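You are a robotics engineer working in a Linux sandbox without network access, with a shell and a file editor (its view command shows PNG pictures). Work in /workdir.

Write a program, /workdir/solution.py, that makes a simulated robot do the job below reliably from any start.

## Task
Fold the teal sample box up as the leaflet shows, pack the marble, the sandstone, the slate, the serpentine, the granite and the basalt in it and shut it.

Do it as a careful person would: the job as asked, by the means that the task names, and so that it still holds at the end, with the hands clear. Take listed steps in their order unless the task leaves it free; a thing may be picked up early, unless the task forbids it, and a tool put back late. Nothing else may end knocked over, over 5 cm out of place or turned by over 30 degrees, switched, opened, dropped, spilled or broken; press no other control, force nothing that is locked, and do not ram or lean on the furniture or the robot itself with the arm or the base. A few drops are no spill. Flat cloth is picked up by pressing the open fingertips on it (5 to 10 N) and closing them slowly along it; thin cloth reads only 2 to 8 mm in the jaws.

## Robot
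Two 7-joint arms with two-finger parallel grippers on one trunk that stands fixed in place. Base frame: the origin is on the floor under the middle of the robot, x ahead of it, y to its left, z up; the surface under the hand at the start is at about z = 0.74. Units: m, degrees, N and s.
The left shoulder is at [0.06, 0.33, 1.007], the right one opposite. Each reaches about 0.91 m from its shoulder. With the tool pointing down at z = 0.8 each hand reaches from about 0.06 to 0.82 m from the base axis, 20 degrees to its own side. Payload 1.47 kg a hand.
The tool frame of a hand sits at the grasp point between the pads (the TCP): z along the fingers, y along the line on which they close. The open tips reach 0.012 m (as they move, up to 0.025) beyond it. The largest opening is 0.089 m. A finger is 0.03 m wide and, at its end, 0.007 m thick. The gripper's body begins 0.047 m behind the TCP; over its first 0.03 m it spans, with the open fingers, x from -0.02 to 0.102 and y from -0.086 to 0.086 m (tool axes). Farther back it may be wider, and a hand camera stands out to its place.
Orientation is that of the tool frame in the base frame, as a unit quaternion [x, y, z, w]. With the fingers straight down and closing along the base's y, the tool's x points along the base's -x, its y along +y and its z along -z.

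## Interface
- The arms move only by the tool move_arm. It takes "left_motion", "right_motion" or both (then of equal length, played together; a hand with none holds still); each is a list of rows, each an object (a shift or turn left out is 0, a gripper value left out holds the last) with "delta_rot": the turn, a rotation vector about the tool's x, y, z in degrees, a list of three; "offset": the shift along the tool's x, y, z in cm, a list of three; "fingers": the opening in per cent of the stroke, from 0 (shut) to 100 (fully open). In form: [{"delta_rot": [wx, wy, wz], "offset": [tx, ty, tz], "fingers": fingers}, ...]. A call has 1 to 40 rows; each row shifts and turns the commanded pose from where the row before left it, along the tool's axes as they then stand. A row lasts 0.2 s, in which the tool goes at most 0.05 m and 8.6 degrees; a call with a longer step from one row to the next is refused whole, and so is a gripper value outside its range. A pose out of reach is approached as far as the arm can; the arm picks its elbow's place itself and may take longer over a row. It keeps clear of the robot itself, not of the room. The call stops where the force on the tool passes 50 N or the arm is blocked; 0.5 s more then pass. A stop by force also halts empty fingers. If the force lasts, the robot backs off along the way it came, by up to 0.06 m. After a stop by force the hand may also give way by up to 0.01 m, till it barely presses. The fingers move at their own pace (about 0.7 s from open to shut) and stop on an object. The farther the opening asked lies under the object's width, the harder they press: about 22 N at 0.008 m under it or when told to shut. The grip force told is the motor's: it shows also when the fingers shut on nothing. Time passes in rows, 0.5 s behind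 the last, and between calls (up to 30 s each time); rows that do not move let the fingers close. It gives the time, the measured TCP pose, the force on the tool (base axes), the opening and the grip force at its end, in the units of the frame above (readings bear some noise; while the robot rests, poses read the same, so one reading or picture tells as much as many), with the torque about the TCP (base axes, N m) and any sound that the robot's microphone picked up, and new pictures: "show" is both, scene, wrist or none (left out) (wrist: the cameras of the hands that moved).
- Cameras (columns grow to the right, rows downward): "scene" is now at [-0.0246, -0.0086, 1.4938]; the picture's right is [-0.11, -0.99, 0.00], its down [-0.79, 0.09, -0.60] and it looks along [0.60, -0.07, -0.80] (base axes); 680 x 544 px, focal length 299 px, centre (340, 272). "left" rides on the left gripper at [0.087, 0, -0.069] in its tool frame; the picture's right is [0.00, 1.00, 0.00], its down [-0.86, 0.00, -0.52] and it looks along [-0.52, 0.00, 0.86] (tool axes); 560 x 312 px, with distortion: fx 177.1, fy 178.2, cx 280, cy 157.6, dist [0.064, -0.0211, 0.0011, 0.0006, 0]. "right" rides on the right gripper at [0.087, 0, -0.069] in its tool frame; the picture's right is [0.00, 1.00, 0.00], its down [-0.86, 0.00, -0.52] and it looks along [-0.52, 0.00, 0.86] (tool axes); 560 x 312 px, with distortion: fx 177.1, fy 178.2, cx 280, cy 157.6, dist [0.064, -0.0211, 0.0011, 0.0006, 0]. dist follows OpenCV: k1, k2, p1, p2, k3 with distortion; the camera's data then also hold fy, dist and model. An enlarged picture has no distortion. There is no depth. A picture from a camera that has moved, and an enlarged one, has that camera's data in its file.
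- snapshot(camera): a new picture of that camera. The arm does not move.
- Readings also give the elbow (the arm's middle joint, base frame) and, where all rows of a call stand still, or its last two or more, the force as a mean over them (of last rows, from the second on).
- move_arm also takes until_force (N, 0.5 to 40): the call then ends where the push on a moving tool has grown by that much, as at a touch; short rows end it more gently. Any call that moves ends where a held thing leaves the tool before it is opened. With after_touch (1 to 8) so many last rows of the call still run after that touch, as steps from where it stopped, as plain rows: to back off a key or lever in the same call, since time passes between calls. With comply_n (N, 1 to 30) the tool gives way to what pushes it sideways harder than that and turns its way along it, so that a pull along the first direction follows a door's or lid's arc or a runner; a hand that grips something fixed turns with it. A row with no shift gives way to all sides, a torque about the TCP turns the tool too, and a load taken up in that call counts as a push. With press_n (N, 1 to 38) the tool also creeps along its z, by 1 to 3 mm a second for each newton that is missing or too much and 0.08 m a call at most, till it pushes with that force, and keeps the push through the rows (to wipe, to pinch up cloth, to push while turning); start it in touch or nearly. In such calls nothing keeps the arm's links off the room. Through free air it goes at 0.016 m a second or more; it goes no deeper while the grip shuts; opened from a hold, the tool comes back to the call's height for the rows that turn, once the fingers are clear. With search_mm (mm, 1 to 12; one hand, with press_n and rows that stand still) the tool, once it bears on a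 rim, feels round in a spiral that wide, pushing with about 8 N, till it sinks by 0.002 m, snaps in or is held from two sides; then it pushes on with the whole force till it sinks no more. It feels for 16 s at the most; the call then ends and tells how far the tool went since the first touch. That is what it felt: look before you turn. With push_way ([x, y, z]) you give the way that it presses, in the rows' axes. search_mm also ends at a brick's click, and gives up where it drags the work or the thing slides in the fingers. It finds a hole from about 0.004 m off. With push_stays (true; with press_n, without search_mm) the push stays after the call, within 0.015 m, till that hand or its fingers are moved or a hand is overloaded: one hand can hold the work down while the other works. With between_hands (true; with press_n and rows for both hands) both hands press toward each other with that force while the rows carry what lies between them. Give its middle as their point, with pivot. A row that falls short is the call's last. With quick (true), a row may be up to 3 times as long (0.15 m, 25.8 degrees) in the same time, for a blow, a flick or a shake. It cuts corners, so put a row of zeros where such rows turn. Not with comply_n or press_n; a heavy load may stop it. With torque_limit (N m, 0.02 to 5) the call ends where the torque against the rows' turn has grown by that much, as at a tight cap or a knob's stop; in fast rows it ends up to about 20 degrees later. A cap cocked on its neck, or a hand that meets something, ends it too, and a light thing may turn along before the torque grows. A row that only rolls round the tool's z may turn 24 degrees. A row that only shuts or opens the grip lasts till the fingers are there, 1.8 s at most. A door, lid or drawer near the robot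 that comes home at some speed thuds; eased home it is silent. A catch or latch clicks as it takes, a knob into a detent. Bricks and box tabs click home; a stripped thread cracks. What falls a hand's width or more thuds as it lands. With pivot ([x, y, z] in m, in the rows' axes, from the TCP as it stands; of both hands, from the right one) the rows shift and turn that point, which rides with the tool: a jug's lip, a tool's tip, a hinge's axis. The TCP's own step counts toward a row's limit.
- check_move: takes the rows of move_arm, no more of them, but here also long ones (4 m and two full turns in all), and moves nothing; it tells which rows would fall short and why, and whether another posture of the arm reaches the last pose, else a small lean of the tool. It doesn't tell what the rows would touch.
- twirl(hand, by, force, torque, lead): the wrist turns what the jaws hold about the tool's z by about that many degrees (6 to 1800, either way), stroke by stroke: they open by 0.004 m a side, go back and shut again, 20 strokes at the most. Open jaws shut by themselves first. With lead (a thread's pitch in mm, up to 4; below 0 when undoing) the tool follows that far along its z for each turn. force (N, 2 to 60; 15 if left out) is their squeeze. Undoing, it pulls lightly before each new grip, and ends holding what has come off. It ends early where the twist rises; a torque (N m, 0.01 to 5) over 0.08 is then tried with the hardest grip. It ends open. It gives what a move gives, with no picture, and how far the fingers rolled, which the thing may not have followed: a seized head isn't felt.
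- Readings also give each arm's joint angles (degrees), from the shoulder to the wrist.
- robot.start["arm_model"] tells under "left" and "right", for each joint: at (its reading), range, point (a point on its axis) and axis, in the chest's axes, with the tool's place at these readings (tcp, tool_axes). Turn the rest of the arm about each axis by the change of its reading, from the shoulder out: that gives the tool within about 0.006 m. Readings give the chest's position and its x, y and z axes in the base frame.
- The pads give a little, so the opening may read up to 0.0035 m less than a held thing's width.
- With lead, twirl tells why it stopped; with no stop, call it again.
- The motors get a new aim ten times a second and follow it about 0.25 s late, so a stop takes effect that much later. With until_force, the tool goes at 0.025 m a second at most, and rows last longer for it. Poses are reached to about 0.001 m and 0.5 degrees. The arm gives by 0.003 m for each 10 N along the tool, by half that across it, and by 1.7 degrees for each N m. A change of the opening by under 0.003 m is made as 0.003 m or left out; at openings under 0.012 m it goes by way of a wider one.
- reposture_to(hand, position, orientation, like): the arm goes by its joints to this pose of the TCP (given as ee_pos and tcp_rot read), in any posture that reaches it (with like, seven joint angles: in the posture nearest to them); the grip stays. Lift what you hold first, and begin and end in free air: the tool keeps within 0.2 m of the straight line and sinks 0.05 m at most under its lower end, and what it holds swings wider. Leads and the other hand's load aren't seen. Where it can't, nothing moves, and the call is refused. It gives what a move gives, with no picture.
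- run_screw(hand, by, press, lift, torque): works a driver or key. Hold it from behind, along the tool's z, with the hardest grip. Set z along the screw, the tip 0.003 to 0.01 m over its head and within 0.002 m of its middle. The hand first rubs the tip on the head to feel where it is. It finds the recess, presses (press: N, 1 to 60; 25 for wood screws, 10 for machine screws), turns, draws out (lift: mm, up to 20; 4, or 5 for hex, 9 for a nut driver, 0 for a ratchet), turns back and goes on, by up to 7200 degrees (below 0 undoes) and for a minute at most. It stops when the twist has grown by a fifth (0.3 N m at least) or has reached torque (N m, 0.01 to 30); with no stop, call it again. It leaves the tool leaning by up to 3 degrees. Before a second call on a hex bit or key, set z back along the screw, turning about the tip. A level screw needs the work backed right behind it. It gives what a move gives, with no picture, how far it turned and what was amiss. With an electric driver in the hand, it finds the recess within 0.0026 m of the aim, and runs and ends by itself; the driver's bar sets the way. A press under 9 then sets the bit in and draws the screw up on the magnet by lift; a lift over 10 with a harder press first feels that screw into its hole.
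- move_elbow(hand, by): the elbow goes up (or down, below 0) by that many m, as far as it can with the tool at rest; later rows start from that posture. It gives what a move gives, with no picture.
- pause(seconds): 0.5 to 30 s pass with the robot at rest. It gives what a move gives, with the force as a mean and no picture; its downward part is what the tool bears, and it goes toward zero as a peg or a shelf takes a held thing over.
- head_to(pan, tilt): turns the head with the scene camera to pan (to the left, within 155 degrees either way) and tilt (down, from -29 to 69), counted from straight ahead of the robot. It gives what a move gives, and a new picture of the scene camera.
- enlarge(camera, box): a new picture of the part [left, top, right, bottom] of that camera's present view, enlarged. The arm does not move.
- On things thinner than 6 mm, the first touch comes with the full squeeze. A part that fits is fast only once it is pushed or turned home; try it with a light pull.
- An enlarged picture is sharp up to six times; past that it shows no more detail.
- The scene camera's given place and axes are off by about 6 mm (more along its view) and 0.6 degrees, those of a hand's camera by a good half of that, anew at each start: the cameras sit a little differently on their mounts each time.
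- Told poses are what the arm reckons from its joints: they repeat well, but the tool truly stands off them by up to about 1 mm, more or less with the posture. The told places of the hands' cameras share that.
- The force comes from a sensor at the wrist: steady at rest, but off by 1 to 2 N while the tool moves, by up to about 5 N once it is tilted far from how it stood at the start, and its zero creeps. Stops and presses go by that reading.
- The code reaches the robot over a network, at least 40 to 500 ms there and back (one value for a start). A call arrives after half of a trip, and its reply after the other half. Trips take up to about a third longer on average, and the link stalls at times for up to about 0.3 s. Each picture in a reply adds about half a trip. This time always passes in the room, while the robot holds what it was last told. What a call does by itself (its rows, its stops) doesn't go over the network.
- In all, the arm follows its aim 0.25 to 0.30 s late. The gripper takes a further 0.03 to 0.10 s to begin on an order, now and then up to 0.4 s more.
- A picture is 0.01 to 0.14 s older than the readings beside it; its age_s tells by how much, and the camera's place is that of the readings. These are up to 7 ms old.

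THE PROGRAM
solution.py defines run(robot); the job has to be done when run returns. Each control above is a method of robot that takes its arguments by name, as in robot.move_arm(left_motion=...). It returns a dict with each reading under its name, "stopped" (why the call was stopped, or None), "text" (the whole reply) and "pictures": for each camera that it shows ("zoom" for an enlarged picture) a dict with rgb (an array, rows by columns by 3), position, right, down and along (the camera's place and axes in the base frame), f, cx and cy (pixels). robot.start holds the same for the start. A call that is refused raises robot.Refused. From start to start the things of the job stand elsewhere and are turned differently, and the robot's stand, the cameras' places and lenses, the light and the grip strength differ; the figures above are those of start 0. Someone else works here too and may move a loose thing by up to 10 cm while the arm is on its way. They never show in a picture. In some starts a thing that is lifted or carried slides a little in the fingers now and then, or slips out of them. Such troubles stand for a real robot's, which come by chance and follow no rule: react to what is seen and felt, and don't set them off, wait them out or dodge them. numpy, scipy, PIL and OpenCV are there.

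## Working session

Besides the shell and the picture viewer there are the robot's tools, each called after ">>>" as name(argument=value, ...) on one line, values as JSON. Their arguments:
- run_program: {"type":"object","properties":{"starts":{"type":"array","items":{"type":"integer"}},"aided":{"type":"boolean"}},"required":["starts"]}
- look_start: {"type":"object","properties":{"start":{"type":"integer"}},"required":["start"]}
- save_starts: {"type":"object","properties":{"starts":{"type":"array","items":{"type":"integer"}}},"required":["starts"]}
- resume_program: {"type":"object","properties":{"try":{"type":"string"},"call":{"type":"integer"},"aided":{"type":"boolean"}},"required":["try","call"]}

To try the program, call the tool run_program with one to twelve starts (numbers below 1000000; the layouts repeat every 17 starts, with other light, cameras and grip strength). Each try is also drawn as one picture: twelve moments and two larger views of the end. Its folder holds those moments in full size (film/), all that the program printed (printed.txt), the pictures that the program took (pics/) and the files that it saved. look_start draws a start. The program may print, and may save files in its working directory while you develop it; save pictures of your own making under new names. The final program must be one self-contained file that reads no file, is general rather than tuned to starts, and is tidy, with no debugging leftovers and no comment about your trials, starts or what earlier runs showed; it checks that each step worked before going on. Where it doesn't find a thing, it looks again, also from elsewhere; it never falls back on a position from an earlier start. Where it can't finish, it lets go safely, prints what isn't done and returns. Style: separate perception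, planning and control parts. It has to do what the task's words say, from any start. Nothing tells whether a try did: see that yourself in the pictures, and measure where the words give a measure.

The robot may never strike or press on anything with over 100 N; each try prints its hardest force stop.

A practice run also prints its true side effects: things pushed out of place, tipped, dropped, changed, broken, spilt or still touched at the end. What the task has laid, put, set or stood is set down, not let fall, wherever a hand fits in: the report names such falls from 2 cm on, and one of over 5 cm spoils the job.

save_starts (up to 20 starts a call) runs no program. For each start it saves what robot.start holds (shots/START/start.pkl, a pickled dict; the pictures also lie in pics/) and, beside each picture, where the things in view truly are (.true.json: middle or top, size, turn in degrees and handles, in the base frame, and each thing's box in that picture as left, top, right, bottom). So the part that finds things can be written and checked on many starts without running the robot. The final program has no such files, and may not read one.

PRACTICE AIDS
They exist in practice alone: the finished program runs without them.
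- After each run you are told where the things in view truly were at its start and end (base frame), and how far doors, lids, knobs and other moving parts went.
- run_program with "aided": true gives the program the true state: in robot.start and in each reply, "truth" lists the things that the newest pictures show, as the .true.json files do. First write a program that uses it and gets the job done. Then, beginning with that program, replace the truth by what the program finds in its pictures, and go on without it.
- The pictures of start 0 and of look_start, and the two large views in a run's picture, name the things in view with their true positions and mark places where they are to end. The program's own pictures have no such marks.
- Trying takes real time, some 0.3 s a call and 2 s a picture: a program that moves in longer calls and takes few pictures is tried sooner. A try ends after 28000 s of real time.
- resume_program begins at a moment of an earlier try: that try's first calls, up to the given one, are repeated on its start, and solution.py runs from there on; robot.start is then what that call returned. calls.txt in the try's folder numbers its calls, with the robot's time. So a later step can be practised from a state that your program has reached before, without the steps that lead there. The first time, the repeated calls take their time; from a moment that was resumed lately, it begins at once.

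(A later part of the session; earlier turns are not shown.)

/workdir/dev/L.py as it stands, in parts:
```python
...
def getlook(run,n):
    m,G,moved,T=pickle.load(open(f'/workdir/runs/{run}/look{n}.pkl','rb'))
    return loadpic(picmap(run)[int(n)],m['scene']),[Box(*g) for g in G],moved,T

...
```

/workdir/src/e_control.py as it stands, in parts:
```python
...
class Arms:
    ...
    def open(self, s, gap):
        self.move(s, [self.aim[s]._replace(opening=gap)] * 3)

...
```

```bash
cd /workdir; cat dev/lg.sh; dev/lg.sh 067_start1017 385 470 | cut -c1-220
```

```text
#!/bin/bash
# lg.sh run [from [to]] : digest, or the full log between two call numbers
f=/workdir/runs/$1/log.txt
if [ -z "$2" ]; then grep "LOOK\|==\|STONES\|CHECK\|##\|STOP" $f | grep -v "as was asked\|setting the .* aside\|held thing left" | sed -e 's/ tilt0//' -e 's/ | .* ##/ ##/' | cut -c1-190
else awk -v a=$2 -v b=${3:-9999} '{n=substr($1,2)+0; if(n>=a&&n<=b)print}' $f | grep -v " park \|paus" | sed 's/ move / /' | cut -c1-200; fi
[385] approach | r13 [213.7 -19.9 161.2] F[-0.2  0.1  0.5] g79.6
[387] crease_flaps | r10 [213.4 -19.9 117.1] F[-0.5 -0.   0. ] g79.6
[388] crease_flaps | r10 [143.5 -20.  176.9] F[-0.6 -0.1  0.4] g29.9
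[389] crease_flaps | r7 [140.2 -20.1 176.7] F[ 1.1 -0.2  4.6] g8.8
[391] crease_flaps | r14 [162.1 -20.7 137.3] F[-1.  -2.5  1.7] g2.7
[393] crease_flaps | r18 [129.8 -19.5 222.1] F[-0.4 -0.2  0.7] g26.0
[397] LOOK (475.8,-28.6,739.6,-0.3) sup0.92 fw=90 wt=84 iw=93 bw=44 tf=67 ls=89 lfe=91 lbe=93 lw=60 rs=90 rfe=91 rbe=92 rw=60
[397] == lowering the wings into the box (481s)
[398] approach | l13 [207.9 112.6 164.1] F[-0.5  0.2 -0.4] g69.2 | r13 [ 207.7 -113.2  163.5] F[-0.3 -0.   0.4] g69.2
[400] guide_wings | l12 [208.2 113.4 109.8] F[-0.3  0.4 -0.5] g69.2 | r12 [ 207.8 -113.5  107.5] F[-0.3 -0.   0.4] g69.2
[401] guide_wings | l22 [ 70.6 108.4 133.2] F[ 0.7  0.7 -0.2] g51.2 | r22 [  70.2 -109.2  133. ] F[-0.5  0.1  0.3] g51.2
[402] guide_wings | l26 [ -6.2 104.5  84.2] F[-1.   4.4  3.1] g40.8 | r26 [  -6.6 -105.3   83.8] F[-0.9 -3.6  3.5] g41.1
[404] guide_wings | l11 [ 36.1 112.4 126.4] F[-0.2  0.7 -0.2] g70.4 | r11 [  36.  -112.8  126.2] F[-0.6 -0.2  0.6] g69.5
[411] LOOK (473.2,-28.5,739.6,-0.2) sup0.82 fw=90 wt=84 iw=93 bw=88 lid=52 tf=67 ls=89 lfe=91 lbe=93 lw=87 rs=90 rfe=91 rbe=92 rw=88
[412] approach | l11 [ 23.8 111.5 165.7] F[-0.3  0.1 -0.5] g63.2 | r11 [  23.8 -112.   166.3] F[-0.7 -0.2  0.7] g63.2
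[414] guide_wings | l11 [ 23.7 111.6 116. ] F[ 0.1  0.4 -0.4] g63.2 | r11 [  23.6 -112.2  116.7] F[-0.4 -0.3  0.5] g63.2
[415] guide_wings | l3 [ 10.3 107.9 104.2] F[-0.   0.3 -0.3] g51.2 | r3 [   9.6 -108.9  104.1] F[-0.9 -0.2  0.8] g51.2
[416] guide_wings | l26 [ -4.9 104.6  83.5] F[-1.5  3.5  2.8] g41.1 | r26 [  -5.5 -105.    83.2] F[ 0.1 -2.8  1.5] g41.1
[418] guide_wings | l11 [ 37.1 112.6 126.2] F[-0.3  0.5 -0.7] g70.0 | r11 [  36.9 -112.6  126.5] F[-0.6 -0.3  0.4] g70.0
[425] LOOK (472.9,-28.4,739.6,-0.4) sup0.83 fw=90 wt=84 iw=93 bw=89 lid=53 tf=67 ls=90 lfe=91 lbe=93 lw=88 rs=90 rfe=91 rbe=92 rw=58
[426] approach | l11 [ 22.5 111.3 164.2] F[-0.2  0.4 -0.2] g63.2 | r11 [  22.  -112.4  163.3] F[-0.5  0.1  0.4] g63.2
[428] guide_wings | l11 [ 22.1 111.8 114.1] F[ 0.2  0.5 -0.7] g63.2 | r11 [  21.9 -112.2  113.4] F[-0.1 -0.7  0.5] g63.2
[429] guide_wings | l3 [  9.5 108.1 102.1] F[-0.1  0.8 -0.4] g51.2 | r3 [   8.7 -109.1  101.5] F[-0.4 -0.3  0.1] g51.2
[430] guide_wings | l26 [ -4.8 104.7  83.7] F[-1.3  4.9  3.2] g40.8 | r26 [  -4.5 -105.4   83.2] F[ 0.6 -3.3  1.7] g40.8
[432] guide_wings | l11 [ 36.4 111.1 126.4] F[-0.   0.6 -0.4] g70.4 | r11 [  36.8 -111.7  125.8] F[-0.9 -0.1  0.4] g69.5
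[439] LOOK (472.5,-28.6,739.6,-0.5) sup0.81 fw=89 wt=84 iw=93 bw=92 lid=61 tf=67 ls=90 lfe=91 lbe=93 lw=91 rs=90 rfe=91 rbe=92 rw=94
[439] == shutting the lid (567s)
[440] approach | r14 [  -0.2 -150.2  110.2] F[-0.9 -0.5  0.9] g88.7
[441] CHECK lid back wall=92.0>92.0/None lid=61.1>61.0/None tuck flap=66.8>66.8/None [ 0.1 -1.1  0. ]
[445] approach | l13 [104.8  20.5 150.3] F[-1.1  0.2 -1.1] g0.0
[447] shut_lid | l26 [104.7  11.3  25.1] F[-1.2  0.4 -1.2] g0.0
[448] shut_lid | l4 [84.3 10.9 24.9] F[-0.9  0.4 -1.3] g0.0
[449] approach | r13 [-37.3  -8.8 156. ] F[0.2 0.  0.3] g49.1
[450] shut_lid | r11 [-38.1 -10.1 103.3] F[-0.7 -0.3  0.6] g49.1
[451] shut_lid | r29 [-54.8  -9.5  54.1] F[-0.6  0.9  3.3] g62.1
[453] rise | r2 [-54.9 -10.  140.4] F[-0.7  0.2  0.4] g62.1
[454] shut_lid | l8 [104.5  20.1 150. ] F[-1.   0.4 -1. ] g0.0
[461] LOOK (472.5,-28.6,739.6,-0.4) sup0.82 fw=89 wt=84 iw=93 bw=90 lid=94 tf=89 ls=91 lfe=91 lbe=93 lw=88 rs=91 rfe=91 rbe=92 rw=88
[462] approach | r13 [   0.3 -149.1  110.5] F[-0.4 -0.4  0.2] g88.7
[463] CHECK lid back wall=90.1>90.1/None lid=93.6>89.6/None tuck flap=89.0>89.0/None [-0.4 -0.4  0. ]
```

```bash
cd /workdir; for r in runs/067_* runs/066_*; do echo $r; awk '/lowering the wings/{f=1} /shutting the lid/{f=0} f&&/LOOK/{print}' $r/log.txt | sed 's/.*sup/sup/' | cut -c1-140; grep "CHECK lid" $r/log.txt | head -1 | cut -c1-150; awk '/lowering the wings/{f=1} /shutting the lid/{f=0} f&&/guide_wings/&&/l26/{print}' $r/log.txt | cut -c1-170; done; cat dev/t12.py
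```

```text
runs/067_start1012
sup0.86 fw=89 wt=84 iw=93 bw=91 lid=61 tf=67 ls=90 lfe=91 lbe=92 lw=88 rs=90 rfe=92 rbe=92 rw=94
[434] CHECK lid back wall=91.2>91.2/None lid=60.7>60.9/None tuck flap=66.7>66.7/None [-1.4  0.8  0. ]
[423] move guide_wings | l26 [ -6.2 105.5  82.9] F[-1.   4.6  2.7] g41.2 | r26 [  -5.8 -104.8   82.3] F[ 1.5 -2.3  0.7] g40.8
runs/067_start1013
sup0.90 fw=88 wt=84 iw=93 bw=89 lid=50 tf=61 ls=90 lfe=91 lbe=92 lw=88 rs=89 rfe=91 rbe=93 rw=87
sup0.84 fw=88 wt=84 iw=93 bw=92 lid=62 tf=61 ls=90 lfe=91 lbe=92 lw=88 rs=89 rfe=91 rbe=93 rw=88
[447] CHECK lid back wall=91.5>91.5/None lid=62.0>63.9/None tuck flap=61.2>61.2/None [-3.7 -1.7  0. ]
[422] move guide_wings | l26 [ -5.3 104.6  83.8] F[0.4 2.7 3.3] g40.0 | r26 [  -6.2 -105.5   82.9] F[ 1.2 -3.6  1.1] g41.2
[436] move guide_wings | l26 [ -4.2 104.8  83.5] F[0.7 5.5 3.3] g40.3 | r26 [  -5.2 -104.4   83. ] F[ 3.9 -3.3 -0.8] g41.6
runs/067_start1014
sup0.84 fw=89 wt=84 iw=93 bw=91 lid=59 tf=67 ls=90 lfe=92 lbe=92 lw=88 rs=90 rfe=91 rbe=92 rw=88
[413] CHECK lid back wall=90.9>90.9/None lid=58.9>59.3/None tuck flap=66.6>66.6/None [-0.6 -0.3  0. ]
[402] move guide_wings | l26 [ -5.8 104.7  83.2] F[-0.5  3.7  3.3] g41.3 | r26 [  -6.  -105.1   83.6] F[-0.  -3.4  3.3] g40.9
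runs/067_start1015
sup0.81 fw=89 wt=84 iw=93 bw=91 lid=61 tf=66 ls=91 lfe=91 lbe=92 lw=88 rs=90 rfe=90 rbe=93 rw=91
[432] CHECK lid back wall=91.5>91.5/None lid=61.3>61.6/None tuck flap=66.0>66.0/None [ 1.2 -0.3  0. ]
[421] move guide_wings | l26 [ -5.6 103.9  83.6] F[0.8 2.2 0.8] g42.6 | r26 [  -6.3 -104.3   84. ] F[-0.1 -4.2  4. ] g41.4
runs/067_start1016
sup0.88 fw=88 wt=84 iw=93 bw=91 lid=56 tf=67 ls=91 lfe=92 lbe=92 lw=89 rs=90 rfe=91 rbe=93 rw=88
[432] CHECK lid back wall=90.6>90.6/None lid=55.9>56.2/None tuck flap=66.8>66.8/None [ 0.4 -0.6  0. ]
[421] move guide_wings | l26 [ -6.2 105.3  82.5] F[-1.   3.3  1.3] g41.1 | r26 [  -5.8 -104.4   82.6] F[ 0.4 -2.8  2.8] g40.8
runs/067_start1017
sup0.82 fw=90 wt=84 iw=93 bw=88 lid=52 tf=67 ls=89 lfe=91 lbe=93 lw=87 rs=90 rfe=91 rbe=92 rw=88
sup0.83 fw=90 wt=84 iw=93 bw=89 lid=53 tf=67 ls=90 lfe=91 lbe=93 lw=88 rs=90 rfe=91 rbe=92 rw=58
sup0.81 fw=89 wt=84 iw=93 bw=92 lid=61 tf=67 ls=90 lfe=91 lbe=93 lw=91 rs=90 rfe=91 rbe=92 rw=94
[441] CHECK lid back wall=92.0>92.0/None lid=61.1>61.0/None tuck flap=66.8>66.8/None [ 0.1 -1.1  0. ]
[402] move guide_wings | l26 [ -6.2 104.5  84.2] F[-1.   4.4  3.1] g40.8 | r26 [  -6.6 -105.3   83.8] F[-0.9 -3.6  3.5] g41.1
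[416] move guide_wings | l26 [ -4.9 104.6  83.5] F[-1.5  3.5  2.8] g41.1 | r26 [  -5.5 -105.    83.2] F[ 0.1 -2.8  1.5] g41.1
[430] move guide_wings | l26 [ -4.8 104.7  83.7] F[-1.3  4.9  3.2] g40.8 | r26 [  -4.5 -105.4   83.2] F[ 0.6 -3.3  1.7] g40.8
runs/067_start1018
sup0.74 fw=92 wt=84 iw=93 bw=91 lid=62 tf=60 ls=90 lfe=92 lbe=93 lw=88 rs=90 rfe=92 rbe=93 rw=91
[431] CHECK lid back wall=91.4>91.4/None lid=61.9>63.3/None tuck flap=59.7>59.7/None [-1.9 -2.   0. ]
[420] move guide_wings | l26 [ -6.6 104.6  83.9] F[-0.8  5.1  3.8] g41.5 | r26 [  -6.  -104.4   84.4] F[-0.6 -3.1  4.1] g39.5
runs/067_start1019
sup0.84 fw=90 wt=84 iw=93 bw=92 lid=61 tf=67 ls=90 lfe=92 lbe=94 lw=89 rs=89 rfe=92 rbe=94 rw=89
[413] CHECK lid back wall=91.9>91.9/None lid=61.5>62.3/None tuck flap=66.7>66.7/None [ 0.2 -1.6  0. ]
[402] move guide_wings | l26 [ -5.6 105.   82.4] F[0.8 3.1 1.8] g40.9 | r26 [  -6.4 -104.8   83.8] F[ 0.  -3.8  2.8] g39.6
runs/066_start1007
sup0.86 err[1.6 0.4] -0.3 tilt0 fw=88 wt=84 iw=93 bw=91 lid=61 tf=61 ls=91 lfe=91 lbe=93 lw=88 rs=89 rfe=92 rbe=92 rw=91/87
[20] CHECK lid back wall=91.5>91.5/90.5 lid=60.6>62.4/62.3 tuck flap=60.7>60.7/60.6 [-2.  -3.7  0. ]
[9] move guide_wings | l26 [ -4.3 105.6  83.4] F[0.9 3.3 1.5] g40.3 | r26 [  -5.2 -105.7   83.6] F[ 2.1 -2.7  0.1] g40.3
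exec(open('/workdir/dev/L.py').read())
def lidcases(prefix):
    out=[]
    for d in sorted(glob.glob(f'/workdir/runs/{prefix}*')):
        ns=sorted(int(re.search(r'lid(\d+)',f).group(1)) for f in glob.glob(d+'/lid*.pkl'))
        P=sorted(glob.glob(d+'/pics/*_right.png'),key=lambda f:int(os.path.basename(f).split('_')[0]))
        for n,p in zip(ns[::-1],P[::-1]):
            m,G,_,T=pickle.load(open(f'{d}/lid{n}.pkl','rb')); out.append((os.path.basename(d),n,loadpic(p,m['right'],'right'),Box(*G[0])))
    return out
if __name__=='__main__':
    ims=[]
    for name,n,view,box in lidcases('064'):
        b=search_fold(box,view,'lid',30,96); c=refine_box(b,[view],['lid'],(4,3,2),6)
        print(name,n,round(box.folds['lid']),round(b.folds['lid']),round(c.folds['lid'],1),round(np.mean(support(c,view)),2),len(support(c,view)))
        if (name[-4:],n) in (('1003',430),('1008',478),('1005',479),('1006',429)):
            ims.append(np.hstack([draw(c,view,3)[200:800,500:1200],cv2.resize((view.teal*255).astype(np.uint8),None,fx=3,fy=3)[200:800,500:1200,None].repeat(3,2)]))
    cv2.imwrite('/workdir/v/m.png',cv2.resize(np.vstack([np.hstack(ims[:2]),np.hstack(ims[2:])]),None,fx=.65,fy=.65,interpolation=cv2.INTER_AREA))
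```

```bash
cd /workdir; cat src/a_geometry.py; ls runs/067_start1017 runs/067_start1017/pics | head -80
```

```text
"""Fold the teal sample box as the leaflet shows, pack the six stones in it and shut it.

Parts: geometry, perception, planning, control and the job itself. Lengths are in mm and angles in degrees.
The box frame has u toward the lid, v to the left and w up from the table.
"""
import itertools
import re
from collections import namedtuple
from contextlib import suppress

import cv2
import numpy as np
from scipy.optimize import linear_sum_assignment
from scipy.spatial import KDTree
from scipy.spatial.transform import Rotation

# ======================================================================================================================
# Geometry
# ======================================================================================================================

LEFT, RIGHT = 1, -1
FRONT, BACK = -1, 1
HAND = {LEFT: "left", RIGHT: "right"}
END = {FRONT: "front", BACK: "back"}
UP = np.array([0.0, 0.0, 1.0])
TABLE_Z = 740.0

CARD, TABS = 3.0, 2
SIDE_HINGE, WALL_HINGE, WING_HINGE = 111.5, 66.5, 107.0
EAR_HINGE = {FRONT: -64.0, BACK: 63.2}
WALL, LID, SIDE_EDGE = 51.0, 123.0, 162.7

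STONES = ("marble", "sandstone", "slate", "serpentine", "granite", "basalt")
STONE_SIZE, ON_SIDE = np.array([55.0, 40.0, 20.0]), np.array([55.0, 20.0, 40.0])
LABEL_SIZE, LABEL_OFFSET = (51.0, 13.5), 10.5

Panel = namedtuple("Panel", "parent hinge outward outline")


class Trouble(Exception):
    """A step cannot be finished."""


def sin(angle):
    return np.sin(np.radians(angle))


def cos(angle):
    return np.cos(np.radians(angle))


def unit(vector):
    vector = np.asarray(vector, float)
    return vector / np.linalg.norm(vector, axis=-1, keepdims=True)


def turn(axis, angle):
    """The rotation matrix for an angle about an axis."""
    return cv2.Rodrigues(np.radians(angle) * np.asarray(axis, float))[0]


def angle_between(first, second):
    return np.degrees(np.arccos(np.clip((np.trace(first.T @ second) - 1) / 2, -1, 1)))


def wrap(angle, period=360.0):
    return (angle + period / 2) % period - period / 2


def blank_panels():
    """The panels of the flat blank, each after the one that it hangs on."""

    def both_halves(half):
        return np.array(half + [(u, -v) for u, v in reversed(half)], float)

    panels = {
        "floor": Panel(None, (0, 0), (1, 0), both_halves([(-66.5, 111.5), (66.5, 111.5)])),
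        "front wall": Panel("floor", (-66.5, 0), (-1, 0), both_halves([(-117.5, 113), (-66.5, 113)])),
        "wall top": Panel("front wall", (-117.5, 0), (-1, 0), both_halves([(-124.5, 109.1), (-117.5, 109.1)])),
        "inner wall": Panel("wall top", (-124.5, 0), (-1, 0), both_halves(
            [(-173.5, 45), (-176.5, 46.5), (-176.5, 78.5), (-173.5, 80), (-173.5, 106.1), (-124.5, 109)])),
        "back wall": Panel("floor", (66.5, 0), (1, 0), both_halves([(66.5, 111.6), (117.5, 111.6)])),
        "lid": Panel("back wall", (117.5, 0), (1, 0), both_halves([(117.5, 107.7), (240.5, 107.7)])),
        "tuck flap": Panel("lid", (240.5, 0), (1, 0), both_halves([(240.5, 102.2), (283.1, 90.5)])),
    }
    ear = np.array([(0, 115.3), (0, 160.8), (38.5, 160.8), (58.7, 151), (58.7, 115.3)])
    side = np.array([(EAR_HINGE[FRONT], SIDE_HINGE), (EAR_HINGE[FRONT], SIDE_EDGE), (EAR_HINGE[BACK], SIDE_EDGE),
                     (EAR_HINGE[BACK], SIDE_HINGE)])
    wing = np.array([(123.9, 107), (124.8, 113), (128.8, 120.5), (137.6, 130.2), (152.3, 140.5), (170.5, 150.1),
                     (217.3, 150.1), (234.1, 107)])
    for s, hand in HAND.items():
        panels[hand + " side"] = Panel("floor", (0, s * SIDE_HINGE), (0, s), side * (1, s))
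        for e, end in END.items():
            hinge = (EAR_HINGE[e], 0)
            panels[f"{hand} {end} ear"] = Panel(hand + " side", hinge, (e, 0), ear * (e, s) + hinge)
        panels[hand + " wing"] = Panel("lid", (0, s * WING_HINGE), (0, s), wing * (1, s))
    return panels


PANELS = blank_panels()
FLAPS = ("tuck flap", "left wing", "right wing")


class Frame:
    """A place on the table, turned about the vertical."""

    def __init__(self, origin, yaw):
        self.origin = np.array(origin, float)
        self.yaw = float(yaw)
        self.axes = turn(UP, yaw)

    def point(self, *local):
        return self.origin + self.axes @ local

    def local(self, point):
        return (point - self.origin) @ self.axes


class Box(Frame):
    """Where the box stands and how far each of its panels is folded up."""

    def __init__(self, origin, yaw, folds=None):
        super().__init__(origin, yaw)
        self.folds = dict.fromkeys(PANELS, 0.0) | (folds or {})

    def but(self, origin=None, yaw=None, folds=None):
        return Box(self.origin if origin is None else origin, self.yaw if yaw is None else yaw,
                   self.folds | (folds or {}))

    def gape(self):
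        """The angle by which the lid stands open."""
        return 180 - self.folds["back wall"] - self.folds["lid"]

    def placements(self):
        """For each panel, the rotation and shift that take its points from the flat blank to the base frame."""
        placed = {None: (self.axes, self.origin)}
        for name, panel in PANELS.items():
            axes, shift = placed[panel.parent]
            fold = turn((panel.outward[1], -panel.outward[0], 0), self.folds[name])
            hinge = np.array([*panel.hinge, CARD / 2])
            placed[name] = (axes @ fold, shift + axes @ (hinge - fold @ hinge))
        return (np.array([placed[name][0] for name in PANELS]), np.array([placed[name][1] for name in PANELS]))

    def corners(self, names=PANELS):
        """The corners of these panels, in the base frame."""
        return np.vstack([np.column_stack([panel.outline, np.full(len(panel.outline), CARD / 2)]) @ axes.T + shift
                          for (name, panel), axes, shift in zip(PANELS.items(), *self.placements()) if name in names])


class Stone(Frame):
    """A block by the middle of its foot; its size is along its own x, y and z."""

    def __init__(self, origin, yaw, size=STONE_SIZE):
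        super().__init__(origin, yaw)
        self.size = np.array(size, float)

    def but(self, origin, yaw):
        return Stone(origin, yaw, self.size)

    def seen_from(self, frame):
        return self.but(frame.local(self.origin), self.yaw - frame.yaw)

    def put_in(self, frame):
        return self.but(frame.point(*self.origin), self.yaw + frame.yaw)

runs/067_start1017:
calls.txt
film
film.png
lid441.pkl
lid463.pkl
log.txt
look104.pkl
look123.pkl
look137.pkl
look168.pkl
look183.pkl
look202.pkl
look221.pkl
look235.pkl
look255.pkl
look27.pkl
look275.pkl
look295.pkl
look315.pkl
look335.pkl
look356.pkl
look369.pkl
look384.pkl
look397.pkl
look411.pkl
look425.pkl
look439.pkl
look461.pkl
look56.pkl
look85.pkl
pics
printed.txt
solution.py
state106.pkl
state125.pkl
state139.pkl
state170.pkl
state185.pkl
state204.pkl
state223.pkl
state237.pkl
state257.pkl
state277.pkl
state29.pkl
state297.pkl
state317.pkl
state337.pkl
state356.pkl
state369.pkl
state384.pkl
state397.pkl
state439.pkl
state58.pkl
state87.pkl

runs/067_start1017/pics:
000_left.json
000_left.png
000_right.json
000_right.png
000_scene.json
000_scene.png
004_scene.json
004_scene.png
005_zoom.json
005_zoom.png
007_left.json
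007_left.png
010_left.json
010_left.png
012_left.json
012_left.png
019_right.json
019_right.png
021_right.json
021_right.png
024_right.json
024_right.png
032_zoom.json
```

```bash
cd /workdir; ls runs/067_start1017/pics | grep png | tail -22; cat dev/mont.py; cat dev/L.py; sed -n 1,218p src/b_see.py
```

```text
379_zoom.png
380_scene.png
382_left.png
387_zoom.png
394_left.png
398_zoom.png
400_zoom.png
412_zoom.png
414_zoom.png
428_zoom.png
430_zoom.png
442_zoom.png
444_zoom.png
457_zoom.png
459_zoom.png
472_zoom.png
474_zoom.png
487_zoom.png
489_right.png
494_zoom.png
510_zoom.png
512_right.png
import sys
from PIL import Image, ImageDraw
fs=sys.argv[2:]; cols=int(sys.argv[1]); w=min(680,1500//cols); h=int(w*0.8)
W=Image.new('RGB',(cols*w,((len(fs)+cols-1)//cols)*h))
for i,f in enumerate(fs):
    im=Image.open(f).convert('RGB'); im.thumbnail((w,h),Image.LANCZOS); ImageDraw.Draw(im).text((3,3),f.split('/')[-1],fill=(255,0,0)); W.paste(im,((i%cols)*w,(i//cols)*h))
W.save('/workdir/v/m.png')
import pickle,time,sys,json,glob,os
for f in ('a_geometry','b_see','c_see2','d_plan'): exec(open(f'/workdir/src/{f}.py').read())
np.set_printoptions(precision=2,suppress=True,linewidth=200)
def loadpic(f,mount=np.zeros(6),cam='scene'):
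    P=json.load(open(f.replace('.png','.json'))); P['rgb']=cv2.imread(f)[...,::-1].copy(); return View(P,cam,mount)
def draw(box,view,k=2):
    im=cv2.resize(view.rgb.astype(np.uint8)[...,::-1],None,fx=k,fy=k,interpolation=cv2.INTER_CUBIC).copy()
    _,_,px,n=MODEL.outline(box,view); s=support(box,view)
    for p,q in zip(px,s): cv2.circle(im,tuple(np.round(((p+.5)*k-.5)*16).astype(int)),18,(0,255,255) if q>.4 else (0,0,255),-1,cv2.LINE_AA,4)
    return im
def picmap(run):
    calls=[l.split() for l in open(f'/workdir/runs/{run}/calls.txt')]
    z=[int(c[0]) for c in calls if len(c)>3 and c[3]=='enlarge']; P=sorted(glob.glob(f'/workdir/runs/{run}/pics/*_zoom.png'),key=lambda f:int(os.path.basename(f).split('_')[0]))
    return dict(zip(z[::-1],P[::-1]))
def short(b,T):
    o=f"({b.origin[0]:.1f},{b.origin[1]:.1f},{b.yaw:.1f})"
    for k,v in b.folds.items():
        tr=T.get(k,{}).get('now')
        if abs(v)>2 or abs(tr or 0)>2: o+=f" {''.join(w[0] for w in k.split()) if ' ' in k else k}={v:.0f}"+(f"/{tr:.0f}" if tr is not None and abs(tr-v)>1.5 else "")
    return o
def getlook(run,n):
    m,G,moved,T=pickle.load(open(f'/workdir/runs/{run}/look{n}.pkl','rb'))
    return loadpic(picmap(run)[int(n)],m['scene']),[Box(*g) for g in G],moved,T

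import re
def getstate(run,n=None):
    fs=sorted(glob.glob(f'/workdir/runs/{run}/state*.pkl'),key=lambda f:int(re.search(r'state(\d+)',f).group(1)))
    n,goal,st=pickle.load(open(fs[0] if n is None else f'/workdir/runs/{run}/state{n}.pkl','rb'))
    t=TableMap.__new__(TableMap); t.__dict__.update(st['table']); t.cells=np.indices(TableMap.SHAPE).transpose(1, 2, 0) * TableMap.CELL + TableMap.CORNER
    return n,st,t
def truth(run):
    L=int(run.split('start')[1])%17
    return {x['name']:x for x in json.load(open(glob.glob(f'/workdir/shots/{L}/pics/*scene.true.json')[0]))['things']}
def stoneviews(run):
    n,st,t=getstate(run); pm=picmap(run)
    return st,t,[loadpic(pm[k],st['mounts']['scene']) for k in sorted(pm) if 25<k<=n+0]
def rect(view,stone,k=3,m=6):
    g=np.mgrid[-20-m:20+m:1/k,-27.5-m:27.5+m:1/k]; P=np.dstack([g[1],-g[0],np.full(g[0].shape,20.)])
    return sample(view.rgb,view.project(stone.origin+P@stone.axes.T))
RUNS=[r for r in sorted(os.path.basename(d) for d in glob.glob('/workdir/runs/05[456]_*')) if glob.glob(f'/workdir/runs/{r}/state*')]

# ======================================================================================================================
# Perception
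# ======================================================================================================================

# The stones' colours, as logarithms of red, green and blue relative to the paper of their labels.
STONE_COLOURS = {"marble": (-0.13, -0.16, -0.2), "sandstone": (-0.21, -0.4, -0.78), "slate": (-1.3, -1.33, -1.33),
                 "serpentine": (-0.69, -0.51, -0.68), "granite": (-0.32, -0.63, -0.74), "basalt": (-0.76, -0.79, -0.78)}

Sighting = namedtuple("Sighting", "stone score colour paper")


def sample(image, pixels):
    """The image's values at these (column, row) places, in the places' shape."""
    flat = np.clip(pixels.reshape(-1, 2), -9, 9999).astype(np.float32)
    rows = np.resize(flat, (len(flat) // 1024 + 1, 1024, 2)) if len(flat) else np.zeros((1, 1, 2), np.float32)
    values = cv2.remap(image, rows, None, cv2.INTER_LINEAR, borderMode=cv2.BORDER_REPLICATE)
    return values.reshape(-1, *image.shape[2:])[:len(flat)].reshape(pixels.shape[:-1] + image.shape[2:])


class View:
    """A picture with its camera. The mount is how far the camera sits off its told place: a shift and a turn."""

    def __init__(self, picture, camera, mount):
        self.camera = camera
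        self.rgb = np.asarray(picture["rgb"], np.float32)
        self.size = np.array(self.rgb.shape[1::-1])
        self.told_place = np.array(picture["position"]) * 1000
        told = np.column_stack([picture["right"], picture["down"], picture["along"]])
        self.told_axes = Rotation.from_matrix(told).as_matrix()
        self.focal = np.array([picture["f"], picture.get("fy", picture["f"])])
        self.centre = np.array([picture["cx"], picture["cy"]]) - 0.5
        self.dist = np.array(picture.get("dist", np.zeros(5)), float)
        self.set_mount(mount)
        red, green, blue = cv2.split(cv2.GaussianBlur(self.rgb, (0, 0), 0.7))
        self.tealness = green - 0.9 * red
        self.teal = np.clip((np.minimum(green, 1.1 * blue) - red) / (green + 15) * 5 - 0.6, 0, 1)

    def set_mount(self, mount):
        self.place = self.told_place + self.told_axes @ mount[:3]
        self.axes = self.told_axes @ turn(mount[3:], 1)

    def project(self, points):
        local = (points - self.place) @ self.axes
        x, y = np.moveaxis(local[..., :2] / np.maximum(local[..., 2:], 1), -1, 0)
        if self.dist.any():
            k1, k2, p1, p2, k3 = self.dist
            r2 = np.minimum(x * x + y * y, 3.5)
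            gain = 1 + r2 * (k1 + r2 * (k2 + r2 * k3))
            x, y = (x * gain + 2 * p1 * x * y + p2 * (r2 + 2 * x * x),
                    y * gain + 2 * p2 * x * y + p1 * (r2 + 2 * y * y))
        return np.stack([x, y], -1) * self.focal + self.centre

    def rays(self, pixels):
        flat = (pixels - self.centre) / self.focal
        if self.dist.any():
            flat = cv2.undistortPoints(flat.reshape(-1, 1, 2), np.eye(3), self.dist).reshape(-1, 2)
        return np.column_stack([flat, np.ones(len(flat))]) @ self.axes.T

    def shows(self, pixels, margin=4):
        return np.all((pixels > margin) & (pixels < self.size - 1 - margin), axis=-1)


class CardModel:
    """Tells what a camera sees of a box: which panel a ray meets, and where teal faces end."""

    SCALE, CORNER = 4, np.array([-190.0, -175.0])

    def __init__(self):
        self.chart = np.full((490 * self.SCALE, 350 * self.SCALE), -1, np.int8)
        points, along, outward, owner = [], [], [], []
        for index, panel in enumerate(PANELS.values()):
            outline = panel.outline
            cells = ((outline - self.CORNER) * self.SCALE - 0.5)[:, ::-1]
            cv2.fillPoly(self.chart, [np.round(cells * 16).astype(np.int32)], index, shift=4)
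            sense = np.sign(cv2.contourArea(outline.astype(np.float32), True))
            for first, second in zip(outline, np.roll(outline, -1, axis=0)):
                length = np.linalg.norm(second - first)
                way = (second - first) / length
                for run in np.linspace(2, length - 2, int(length / 5)):
                    points.append(first + run * way)
                    along.append([*way, 0])
                    outward.append([sense * way[1], -sense * way[0], 0])
                    owner.append(index)
        self.points, self.along, self.outward, self.owner = map(np.array, (points, along, outward, owner))
        self.cut = self.panel_at(self.points + self.outward[:, :2]) < 0

    def panel_at(self, flat):
        cells = np.clip((flat - self.CORNER) * self.SCALE, 0, np.array(self.chart.shape) - 1).astype(int)
        return self.chart[cells[..., 0], cells[..., 1]]

    def cast(self, placements, eye, rays):
        """For each ray, the panel that it meets first (-1 for none), whether on a face, and how far out."""
        axes, shifts = placements
        eyes = np.einsum("pij,pi->pj", axes, eye - shifts)[:, None]
        ways = rays @ axes
        rise = np.where(np.abs(ways[..., 2]) < 1e-6, 1e-6, ways[..., 2])
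        near, far = np.sort([-eyes[..., 2] / rise, (CARD - eyes[..., 2]) / rise], axis=0)
        own = np.arange(len(axes))[:, None]
        face, through = (self.panel_at(eyes[..., :2] + depth[..., None] * ways[..., :2]) == own
                         for depth in (near, far))
        depths = np.where(face, near, np.where(through, (near + far) / 2, np.inf))
        first, each = depths.argmin(0), np.arange(len(rays))
        return np.where(np.isfinite(depths[first, each]), first, -1), face[first, each], depths[first, each]

    def place(self, placements, chosen, heights):
        axes, shifts = (part[self.owner[chosen]] for part in placements)
        return np.einsum("nij,nj->ni", axes, np.column_stack([self.points[chosen], heights])) + shifts

    def outline(self, box, view, panels=None):
        """The visible points where a teal face ends: which, on what face, their pixels and their outward normals."""
        placements = box.placements()
        chosen = np.arange(len(self.points))
        if panels is not None:
            chosen = chosen[np.isin(self.owner, [list(PANELS).index(name) for name in panels])]
        axes, shifts = (part[self.owner[chosen]] for part in placements)
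        heights = np.where(np.einsum("ni,ni->n", axes[..., 2], view.place - shifts) > 0, CARD, 0)
        points = self.place(placements, chosen, heights)
        pixels = view.project(points)
        along, outward = (view.project(points + np.einsum("nij,nj->ni", axes, way[chosen])) - pixels
                          for way in (self.along, self.outward))
        normals = unit(along[:, ::-1] * (1, -1) + 1e-9)
        normals *= np.where(np.sum(normals * outward, 1) > 0, 1, -1)[:, None]
        inner, inner_face, _ = self.cast(placements, view.place, view.rays(pixels - 2.5 * normals))
        outer, outer_face, _ = self.cast(placements, view.place, view.rays(pixels + 1.8 * normals))
        ends = (outer < 0) | (self.cut[chosen] & ~outer_face & (outer == self.owner[chosen]))
        seen = view.shows(pixels) & (inner == self.owner[chosen]) & inner_face & ends
        return chosen[seen], heights[seen], pixels[seen], normals[seen]


MODEL = CardModel()


def find_edges(view, pixels, normals, reach):
    """Where teal ends along each normal, in pixels from the given place, and how clear that edge is (0 to 1)."""
    steps = np.arange(-reach - 1.5, reach + 1.75, 0.5)
    profile = sample(view.tealness, pixels[:, None] + steps[:, None] * normals[:, None])
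    drop = (profile[:, :-4] - profile[:, 4:]) / (np.maximum(profile[:, :-4], 0) + 30)
    steep = profile[:, :-4] - profile[:, 4:]
    best = (steep[:, 1:-1] * (1 - 0.4 * np.abs(steps[3:-3]) / reach)).argmax(1) + 1
    before, peak, after = (steep[np.arange(len(best)), best + k] for k in (-1, 0, 1))
    fine = np.clip((before - after) / np.minimum(2 * (before - 2 * peak + after), -1e-6), -1, 1)
    offsets = steps[2:-2][best] + 0.5 * fine
    behind = sample(view.teal, pixels + (offsets[:, None] - 2.5) * normals)
    return offsets, np.clip(drop[np.arange(len(best)), best] * 5 - 0.4, 0, 1) * np.minimum(2 * behind, 1)


def adjust(make, start, spread, views, reaches):
    """Moves the numbers from which make builds a box (and sets the views' mounts) till its outline fits the views."""
    values, spread = np.array(start, float), np.asarray(spread, float)
    for reach in reaches:
        box = make(values)
        matches = []
        for view in views:
            chosen, heights, pixels, normals = MODEL.outline(box, view)
            offsets, clear = find_edges(view, pixels, normals, reach)
            matches.append((view, chosen, heights, pixels + offsets[:, None] * normals, normals, clear))

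        def misses(trial):
            placements = make(trial).placements()
            return np.concatenate([np.sum((view.project(MODEL.place(placements, chosen, heights)) - found) * normals, 1)
                                   for view, chosen, heights, found, normals, _ in matches])

        miss = misses(values)
        slopes = np.column_stack([(misses(values + step) - miss) * 100 for step in np.diag(spread / 100)])
        clear, change = np.concatenate([match[-1] for match in matches]), np.zeros(len(values))
        for width in (reach, reach / 2, reach / 3):
            weights = clear / (1 + ((miss + slopes @ change) / width) ** 2) ** 2
            change = -np.linalg.solve(slopes.T * weights @ slopes + np.eye(len(values)),
                                      slopes.T @ (weights * miss) + (values - start) / spread)
        values += change * spread
    return make(values), values


def support(box, view, panels=None):
    """For each visible point of the box's outline, how well the view bears it out (0 to 1)."""
    _, _, pixels, normals = MODEL.outline(box, view, panels)
    offsets, clear = find_edges(view, pixels, normals, 3)
    return clear * np.exp(-(offsets / 2) ** 2)


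def search_box(box, view, shifts, turns):
    """The place and turn, out of those given, at which the box covers the view's teal best."""
    _, _, pixels, normals = MODEL.outline(box, view)
    placements, every = box.placements(), max(1, len(pixels) // 120)
    pixels, normals = pixels[::every], normals[::every]
    depths = MODEL.cast(placements, view.place, view.rays(pixels - 2.5 * normals))[2]
    margin = 9 * view.focal[0] / depths[:, None]
    rays = view.rays(np.vstack([pixels - margin * normals, pixels + margin * normals]))
    signs = np.where(MODEL.cast(placements, view.place, rays)[0] < 0, -1.0, 1.0)
    probes = box.local(view.place + rays * np.tile(depths, 2)[:, None])
    soft = cv2.GaussianBlur(view.teal, (0, 0), float(np.median(margin)) / 3)
    origins = box.origin + np.array([(x, y, 0) for x in shifts for y in shifts])
    scores = np.array([sample(soft, view.project(origins[:, None] + probes @ turn(UP, box.yaw + yaw).T)) @ signs
                       for yaw in turns])
    best_turn, best_origin = np.unravel_index(scores.argmax(), scores.shape)
    return box.but(origins[best_origin], box.yaw + turns[best_turn])


def calibrate(box, views, height_doubt):
    """Finds the flat blank and the cameras' mounts together, from views of it out of different poses."""
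    cameras = sorted({view.camera for view in views})
    mount_spread = np.array([4, 4, 8, 0.4, 0.4, 0.4])
    pose_spread = np.repeat([0.5, 0.07], 3)

    def make(values):
        mounts, slips = np.split(values[4:].reshape(-1, 6), [len(cameras)])
        for view, slip in zip(views, slips):
            view.set_mount(mounts[cameras.index(view.camera)] + slip)
        return box.but(values[:3], values[3])

    spread = np.concatenate([[30, 30, height_doubt, 5]]
                            + [mount_spread * (1 if name == "scene" else 0.6) for name in cameras]
                            + [pose_spread * (0.01 if view.camera == "scene" else 1) for view in views])
    start = np.r_[box.origin, box.yaw, np.zeros(len(spread) - 4)]
    box, values = adjust(make, start, spread, views, (12, 8, 5, 3, 2, 2))
    return box, dict(zip(cameras, values[4:].reshape(-1, 6)))
```

```bash
cd /workdir; cat > dev/t20.py <<'E'
exec(open('/workdir/dev/L.py').read())
ims=[]
for run,n in (('067_start1017',411),('067_start1017',425),('067_start1017',439),('067_start1013',431),('067_start1013',445),('067_start1016',430)):
    try: view,G,moved,T=getlook(run,n)
    except Exception as e: print(run,n,e, [os.path.basename(f) for f in glob.glob(f'/workdir/runs/{run}/look4*')]); continue
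    im=view.rgb.astype(np.uint8)[...,::-1]
    ims.append(cv2.resize(im,(500,400)))
    print(run,n,im.shape)
while len(ims)%3: ims.append(np.zeros_like(ims[0]))
cv2.imwrite('/workdir/v/m.png',np.vstack([np.hstack(ims[i:i+3]) for i in range(0,len(ims),3)]))
E
python3 dev/t20.py; cat src/c_see2.py | sed -n 1,150p
```

```text
067_start1017 411 (544, 680, 3)
067_start1017 425 (544, 680, 3)
067_start1017 439 (544, 680, 3)
067_start1013 431 (544, 680, 3)
067_start1013 445 (544, 680, 3)
067_start1016 430 (544, 680, 3)

def hanging_on(name):
    """The panel and all that hang on it."""
    family = [name]
    for other, panel in PANELS.items():
        if panel.parent in family:
            family.append(other)
    return family


def search_fold(box, view, name, low, high):
    """The fold of one panel, within the range, that explains the view best."""
    family = hanging_on(name)
    radius = max(np.max((PANELS[other].outline - PANELS[name].hinge) @ PANELS[name].outward) for other in family)
    trials = [box.but(folds={name: fold}) for fold in np.arange(low, high + 1, min(3, np.degrees(4 / radius)))]
    hull = view.project(np.vstack([trial.corners(family) for trial in trials]))
    first, last = np.maximum(hull.min(0), 0), np.minimum(hull.max(0), view.size - 1)
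    pitch = max(4, np.sqrt(abs(np.prod(last - first)) / 1500))
    pixels = np.mgrid[first[0]:last[0]:pitch, first[1]:last[1]:pitch].reshape(2, -1).T
    rays, teal = view.rays(pixels), sample(view.teal, pixels) - 0.5

    def score(trial):
        covered = MODEL.cast(trial.placements(), view.place, rays)[0] >= 0
        surprise = abs(trial.folds[name] - box.folds[name]) / 8
        return teal[covered].sum() * pitch ** 2 / 40 + np.sum(support(trial, view) - 0.3) - surprise

    return max(trials, key=score)


def fit_box(box, view, moved):
    """The box as the view shows it, given how it last stood and the ranges of the folds that may have changed."""
    fits = []
    for shift, twist, step in ((0, 0, 1), (30, 10, 5), (160, 48, 10)):
        found = search_box(box, view, np.arange(-shift, shift + 1, step), np.arange(-twist, twist + 0.1, 0.4 * step))
        found = refine_box(found, [view], [], (10, 6, 3))
        for name in PANELS:
            if name in moved:
                found = search_fold(found, view, name, *moved[name])
        fits.append(refine_box(found, [view], list(PANELS)[1:], (8, 5, 3, 2)))
        if np.mean(support(fits[-1], view)) > 0.7:
            break
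    return max(fits, key=lambda fit: evidence(fit, view))


def evidence(box, view):
    """By how many points of its outline the view speaks more for the box than against it."""
    return np.sum(support(box, view) - 0.5)


def refine_box(box, views, names, reaches, doubt=2):
    """Fits the box's place and these folds to the views."""
    def make(values):
        return box.but([*values[:2], box.origin[2]], values[2], dict(zip(names, values[3:])))

    start = [*box.origin[:2], box.yaw, *(box.folds[name] for name in names)]
    return adjust(make, start, [10, 10, 3] + [doubt] * len(names), views, reaches)[0]


def silhouette(box, view):
    """The mask of the view's pixels that the box covers."""
    mask = np.zeros(view.teal.shape, np.uint8)
    for name in PANELS:
        cv2.fillConvexPoly(mask, cv2.convexHull(view.project(box.corners([name])).astype(np.int32)), 1)
    return mask


def stray_teal(box, before, now):
    """The area in mm² of teal that a view shows where neither the box nor the earlier, like view had any."""
    known = silhouette(box, now) | (before.teal > 0.3)
    stray = (now.teal > 0.7) & (cv2.dilate(known, np.ones((9, 9), np.uint8)) == 0)
    stray = cv2.erode(stray.astype(np.uint8), np.ones((2, 2), np.uint8))
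    return stray.sum() * (np.linalg.norm(box.origin - now.place) / now.focal[0]) ** 2


class TableMap:
    """A map of the table's top and of the leaflet on it, from a whole scene view of the flat blank."""

    CELL, CORNER, SHAPE = 4.0, np.array([100.0, -700.0]), (240, 350)

    def __init__(self, view, box):
        self.height = box.origin[2]
        self.cells = np.indices(self.SHAPE).transpose(1, 2, 0) * self.CELL + self.CORNER
        pixels = view.project(self.at_height(self.height))
        _, green, blue = cv2.split(sample(view.rgb, pixels))
        blank = self.hull(self.index(box.corners())[:, ::-1])
        around = cv2.dilate(blank, self.disc(100)) > blank
        yellow = (green - blue) / (green + 10)
        wood = (yellow > 0.65 * np.percentile(yellow[around], 70)) & (green > 0.7 * np.median(green[around]))
        wood = cv2.morphologyEx((wood & view.shows(pixels)).astype(np.uint8), cv2.MORPH_OPEN, self.disc(16))
        parts = cv2.connectedComponents(wood)[1]
        top = self.hull(np.argwhere(np.isin(parts, parts[around & (wood > 0)]))[:, ::-1])
        near = (cv2.dilate(blank, self.disc(16)) == 0) & (cv2.dilate(top, self.disc(100)) > 0)
        teal = (sample(view.teal, pixels) > 0.2) & near
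        drawings = cv2.morphologyEx(teal.astype(np.uint8), cv2.MORPH_OPEN, self.disc(12))
        self.leaflet = cv2.dilate(self.hull(np.argwhere(drawings)[:, ::-1]), np.ones((23, 23), np.uint8))
        self.room = cv2.distanceTransform(top & ~self.leaflet, cv2.DIST_L2, 5) * self.CELL

    def disc(self, radius):
        return cv2.getStructuringElement(cv2.MORPH_ELLIPSE, (2 * int(radius / self.CELL) + 1,) * 2)

    def hull(self, cells):
        mask = np.zeros(self.SHAPE, np.uint8)
        return cv2.fillConvexPoly(mask, cv2.convexHull(cells.astype(np.int32)), 1) if len(cells) else mask

    def at_height(self, height):
        return np.dstack([self.cells, np.full(self.SHAPE, height)])

    def index(self, points):
        return np.clip(np.round((points[..., :2] - self.CORNER) / self.CELL), 0, np.array(self.SHAPE) - 1).astype(int)

    def margin(self, points):
        """How far each point lies from the table's edges and from the leaflet."""
        index = self.index(np.asarray(points))
        return self.room[index[..., 0], index[..., 1]]

    def leaflet_points(self):
        """Points round the leaflet, whose stand leans back."""
        rim = self.cells[self.leaflet > cv2.erode(self.leaflet, self.disc(4))][::4]
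        return np.array([(x + 0.4 * w, y, self.height + w) for x, y in rim for w in range(0, 281, 20)]).reshape(-1, 3)


def stone_probes(size, step):
    """For each edge of a block's top, foot and label, pairs of points a step inside and outside it."""
    length, width, height = size
    rectangles = [(length, width, 0, height), (length, width, 0, 0), (*LABEL_SIZE, LABEL_OFFSET, height)]
    probes = []
    for long, short, offset, level in rectangles:
        for normal in np.array([(1, 0), (0, 1), (-1, 0), (0, -1)]):
            run = np.linspace(-0.42, 0.42, 7)[:, None] * normal[::-1]
            line = (normal / 2 + run) * (long, short) + (0, offset)
            probes.append([np.column_stack([line + side * step * normal, np.full(7, level)]) for side in (-1, 1)])
    return np.array(probes)


def search_stone(view, stone, shift, twist, step, labelled):
    """The place and turn, within a shift and a twist, at which a block's edges show best, with how well (0 to 1)."""
    scale = view.focal[0] / np.linalg.norm(stone.origin - view.place)
    probe, pitch, yaw_pitch = step
    image = cv2.GaussianBlur(np.log(view.rgb + 25), (0, 0), max(0.5, 0.5 * probe * scale))
    probes, shifts = stone_probes(stone.size, probe), np.arange(-shift, shift + 0.1, pitch)
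    origins = stone.origin + np.array([(x, y, 0) for x in shifts for y in shifts])
    best = (stone, -1)
    for yaw in stone.yaw + np.arange(-twist, twist + 0.1, yaw_pitch):
        trial = stone.but(stone.origin, yaw)
        eye = trial.local(view.place)
        facing = np.array([eye[0], eye[1], -eye[0], -eye[1]]) - np.tile(stone.size[:2] / 2, 2) > 0.12 * eye[2]
        colours = sample(image, view.project(origins[:, None, None, None] + probes @ trial.axes.T)).mean(3)
        steps = colours[:, :, 0] - colours[:, :, 1]
        contrast = np.where(np.arange(12) < 8, np.linalg.norm(steps, axis=-1), np.maximum(steps[..., 2] * 1.5, 0))
        weights = np.r_[np.ones(4), facing, np.array([0.3, 0.5, 0.3, 0.8]) * labelled]
```

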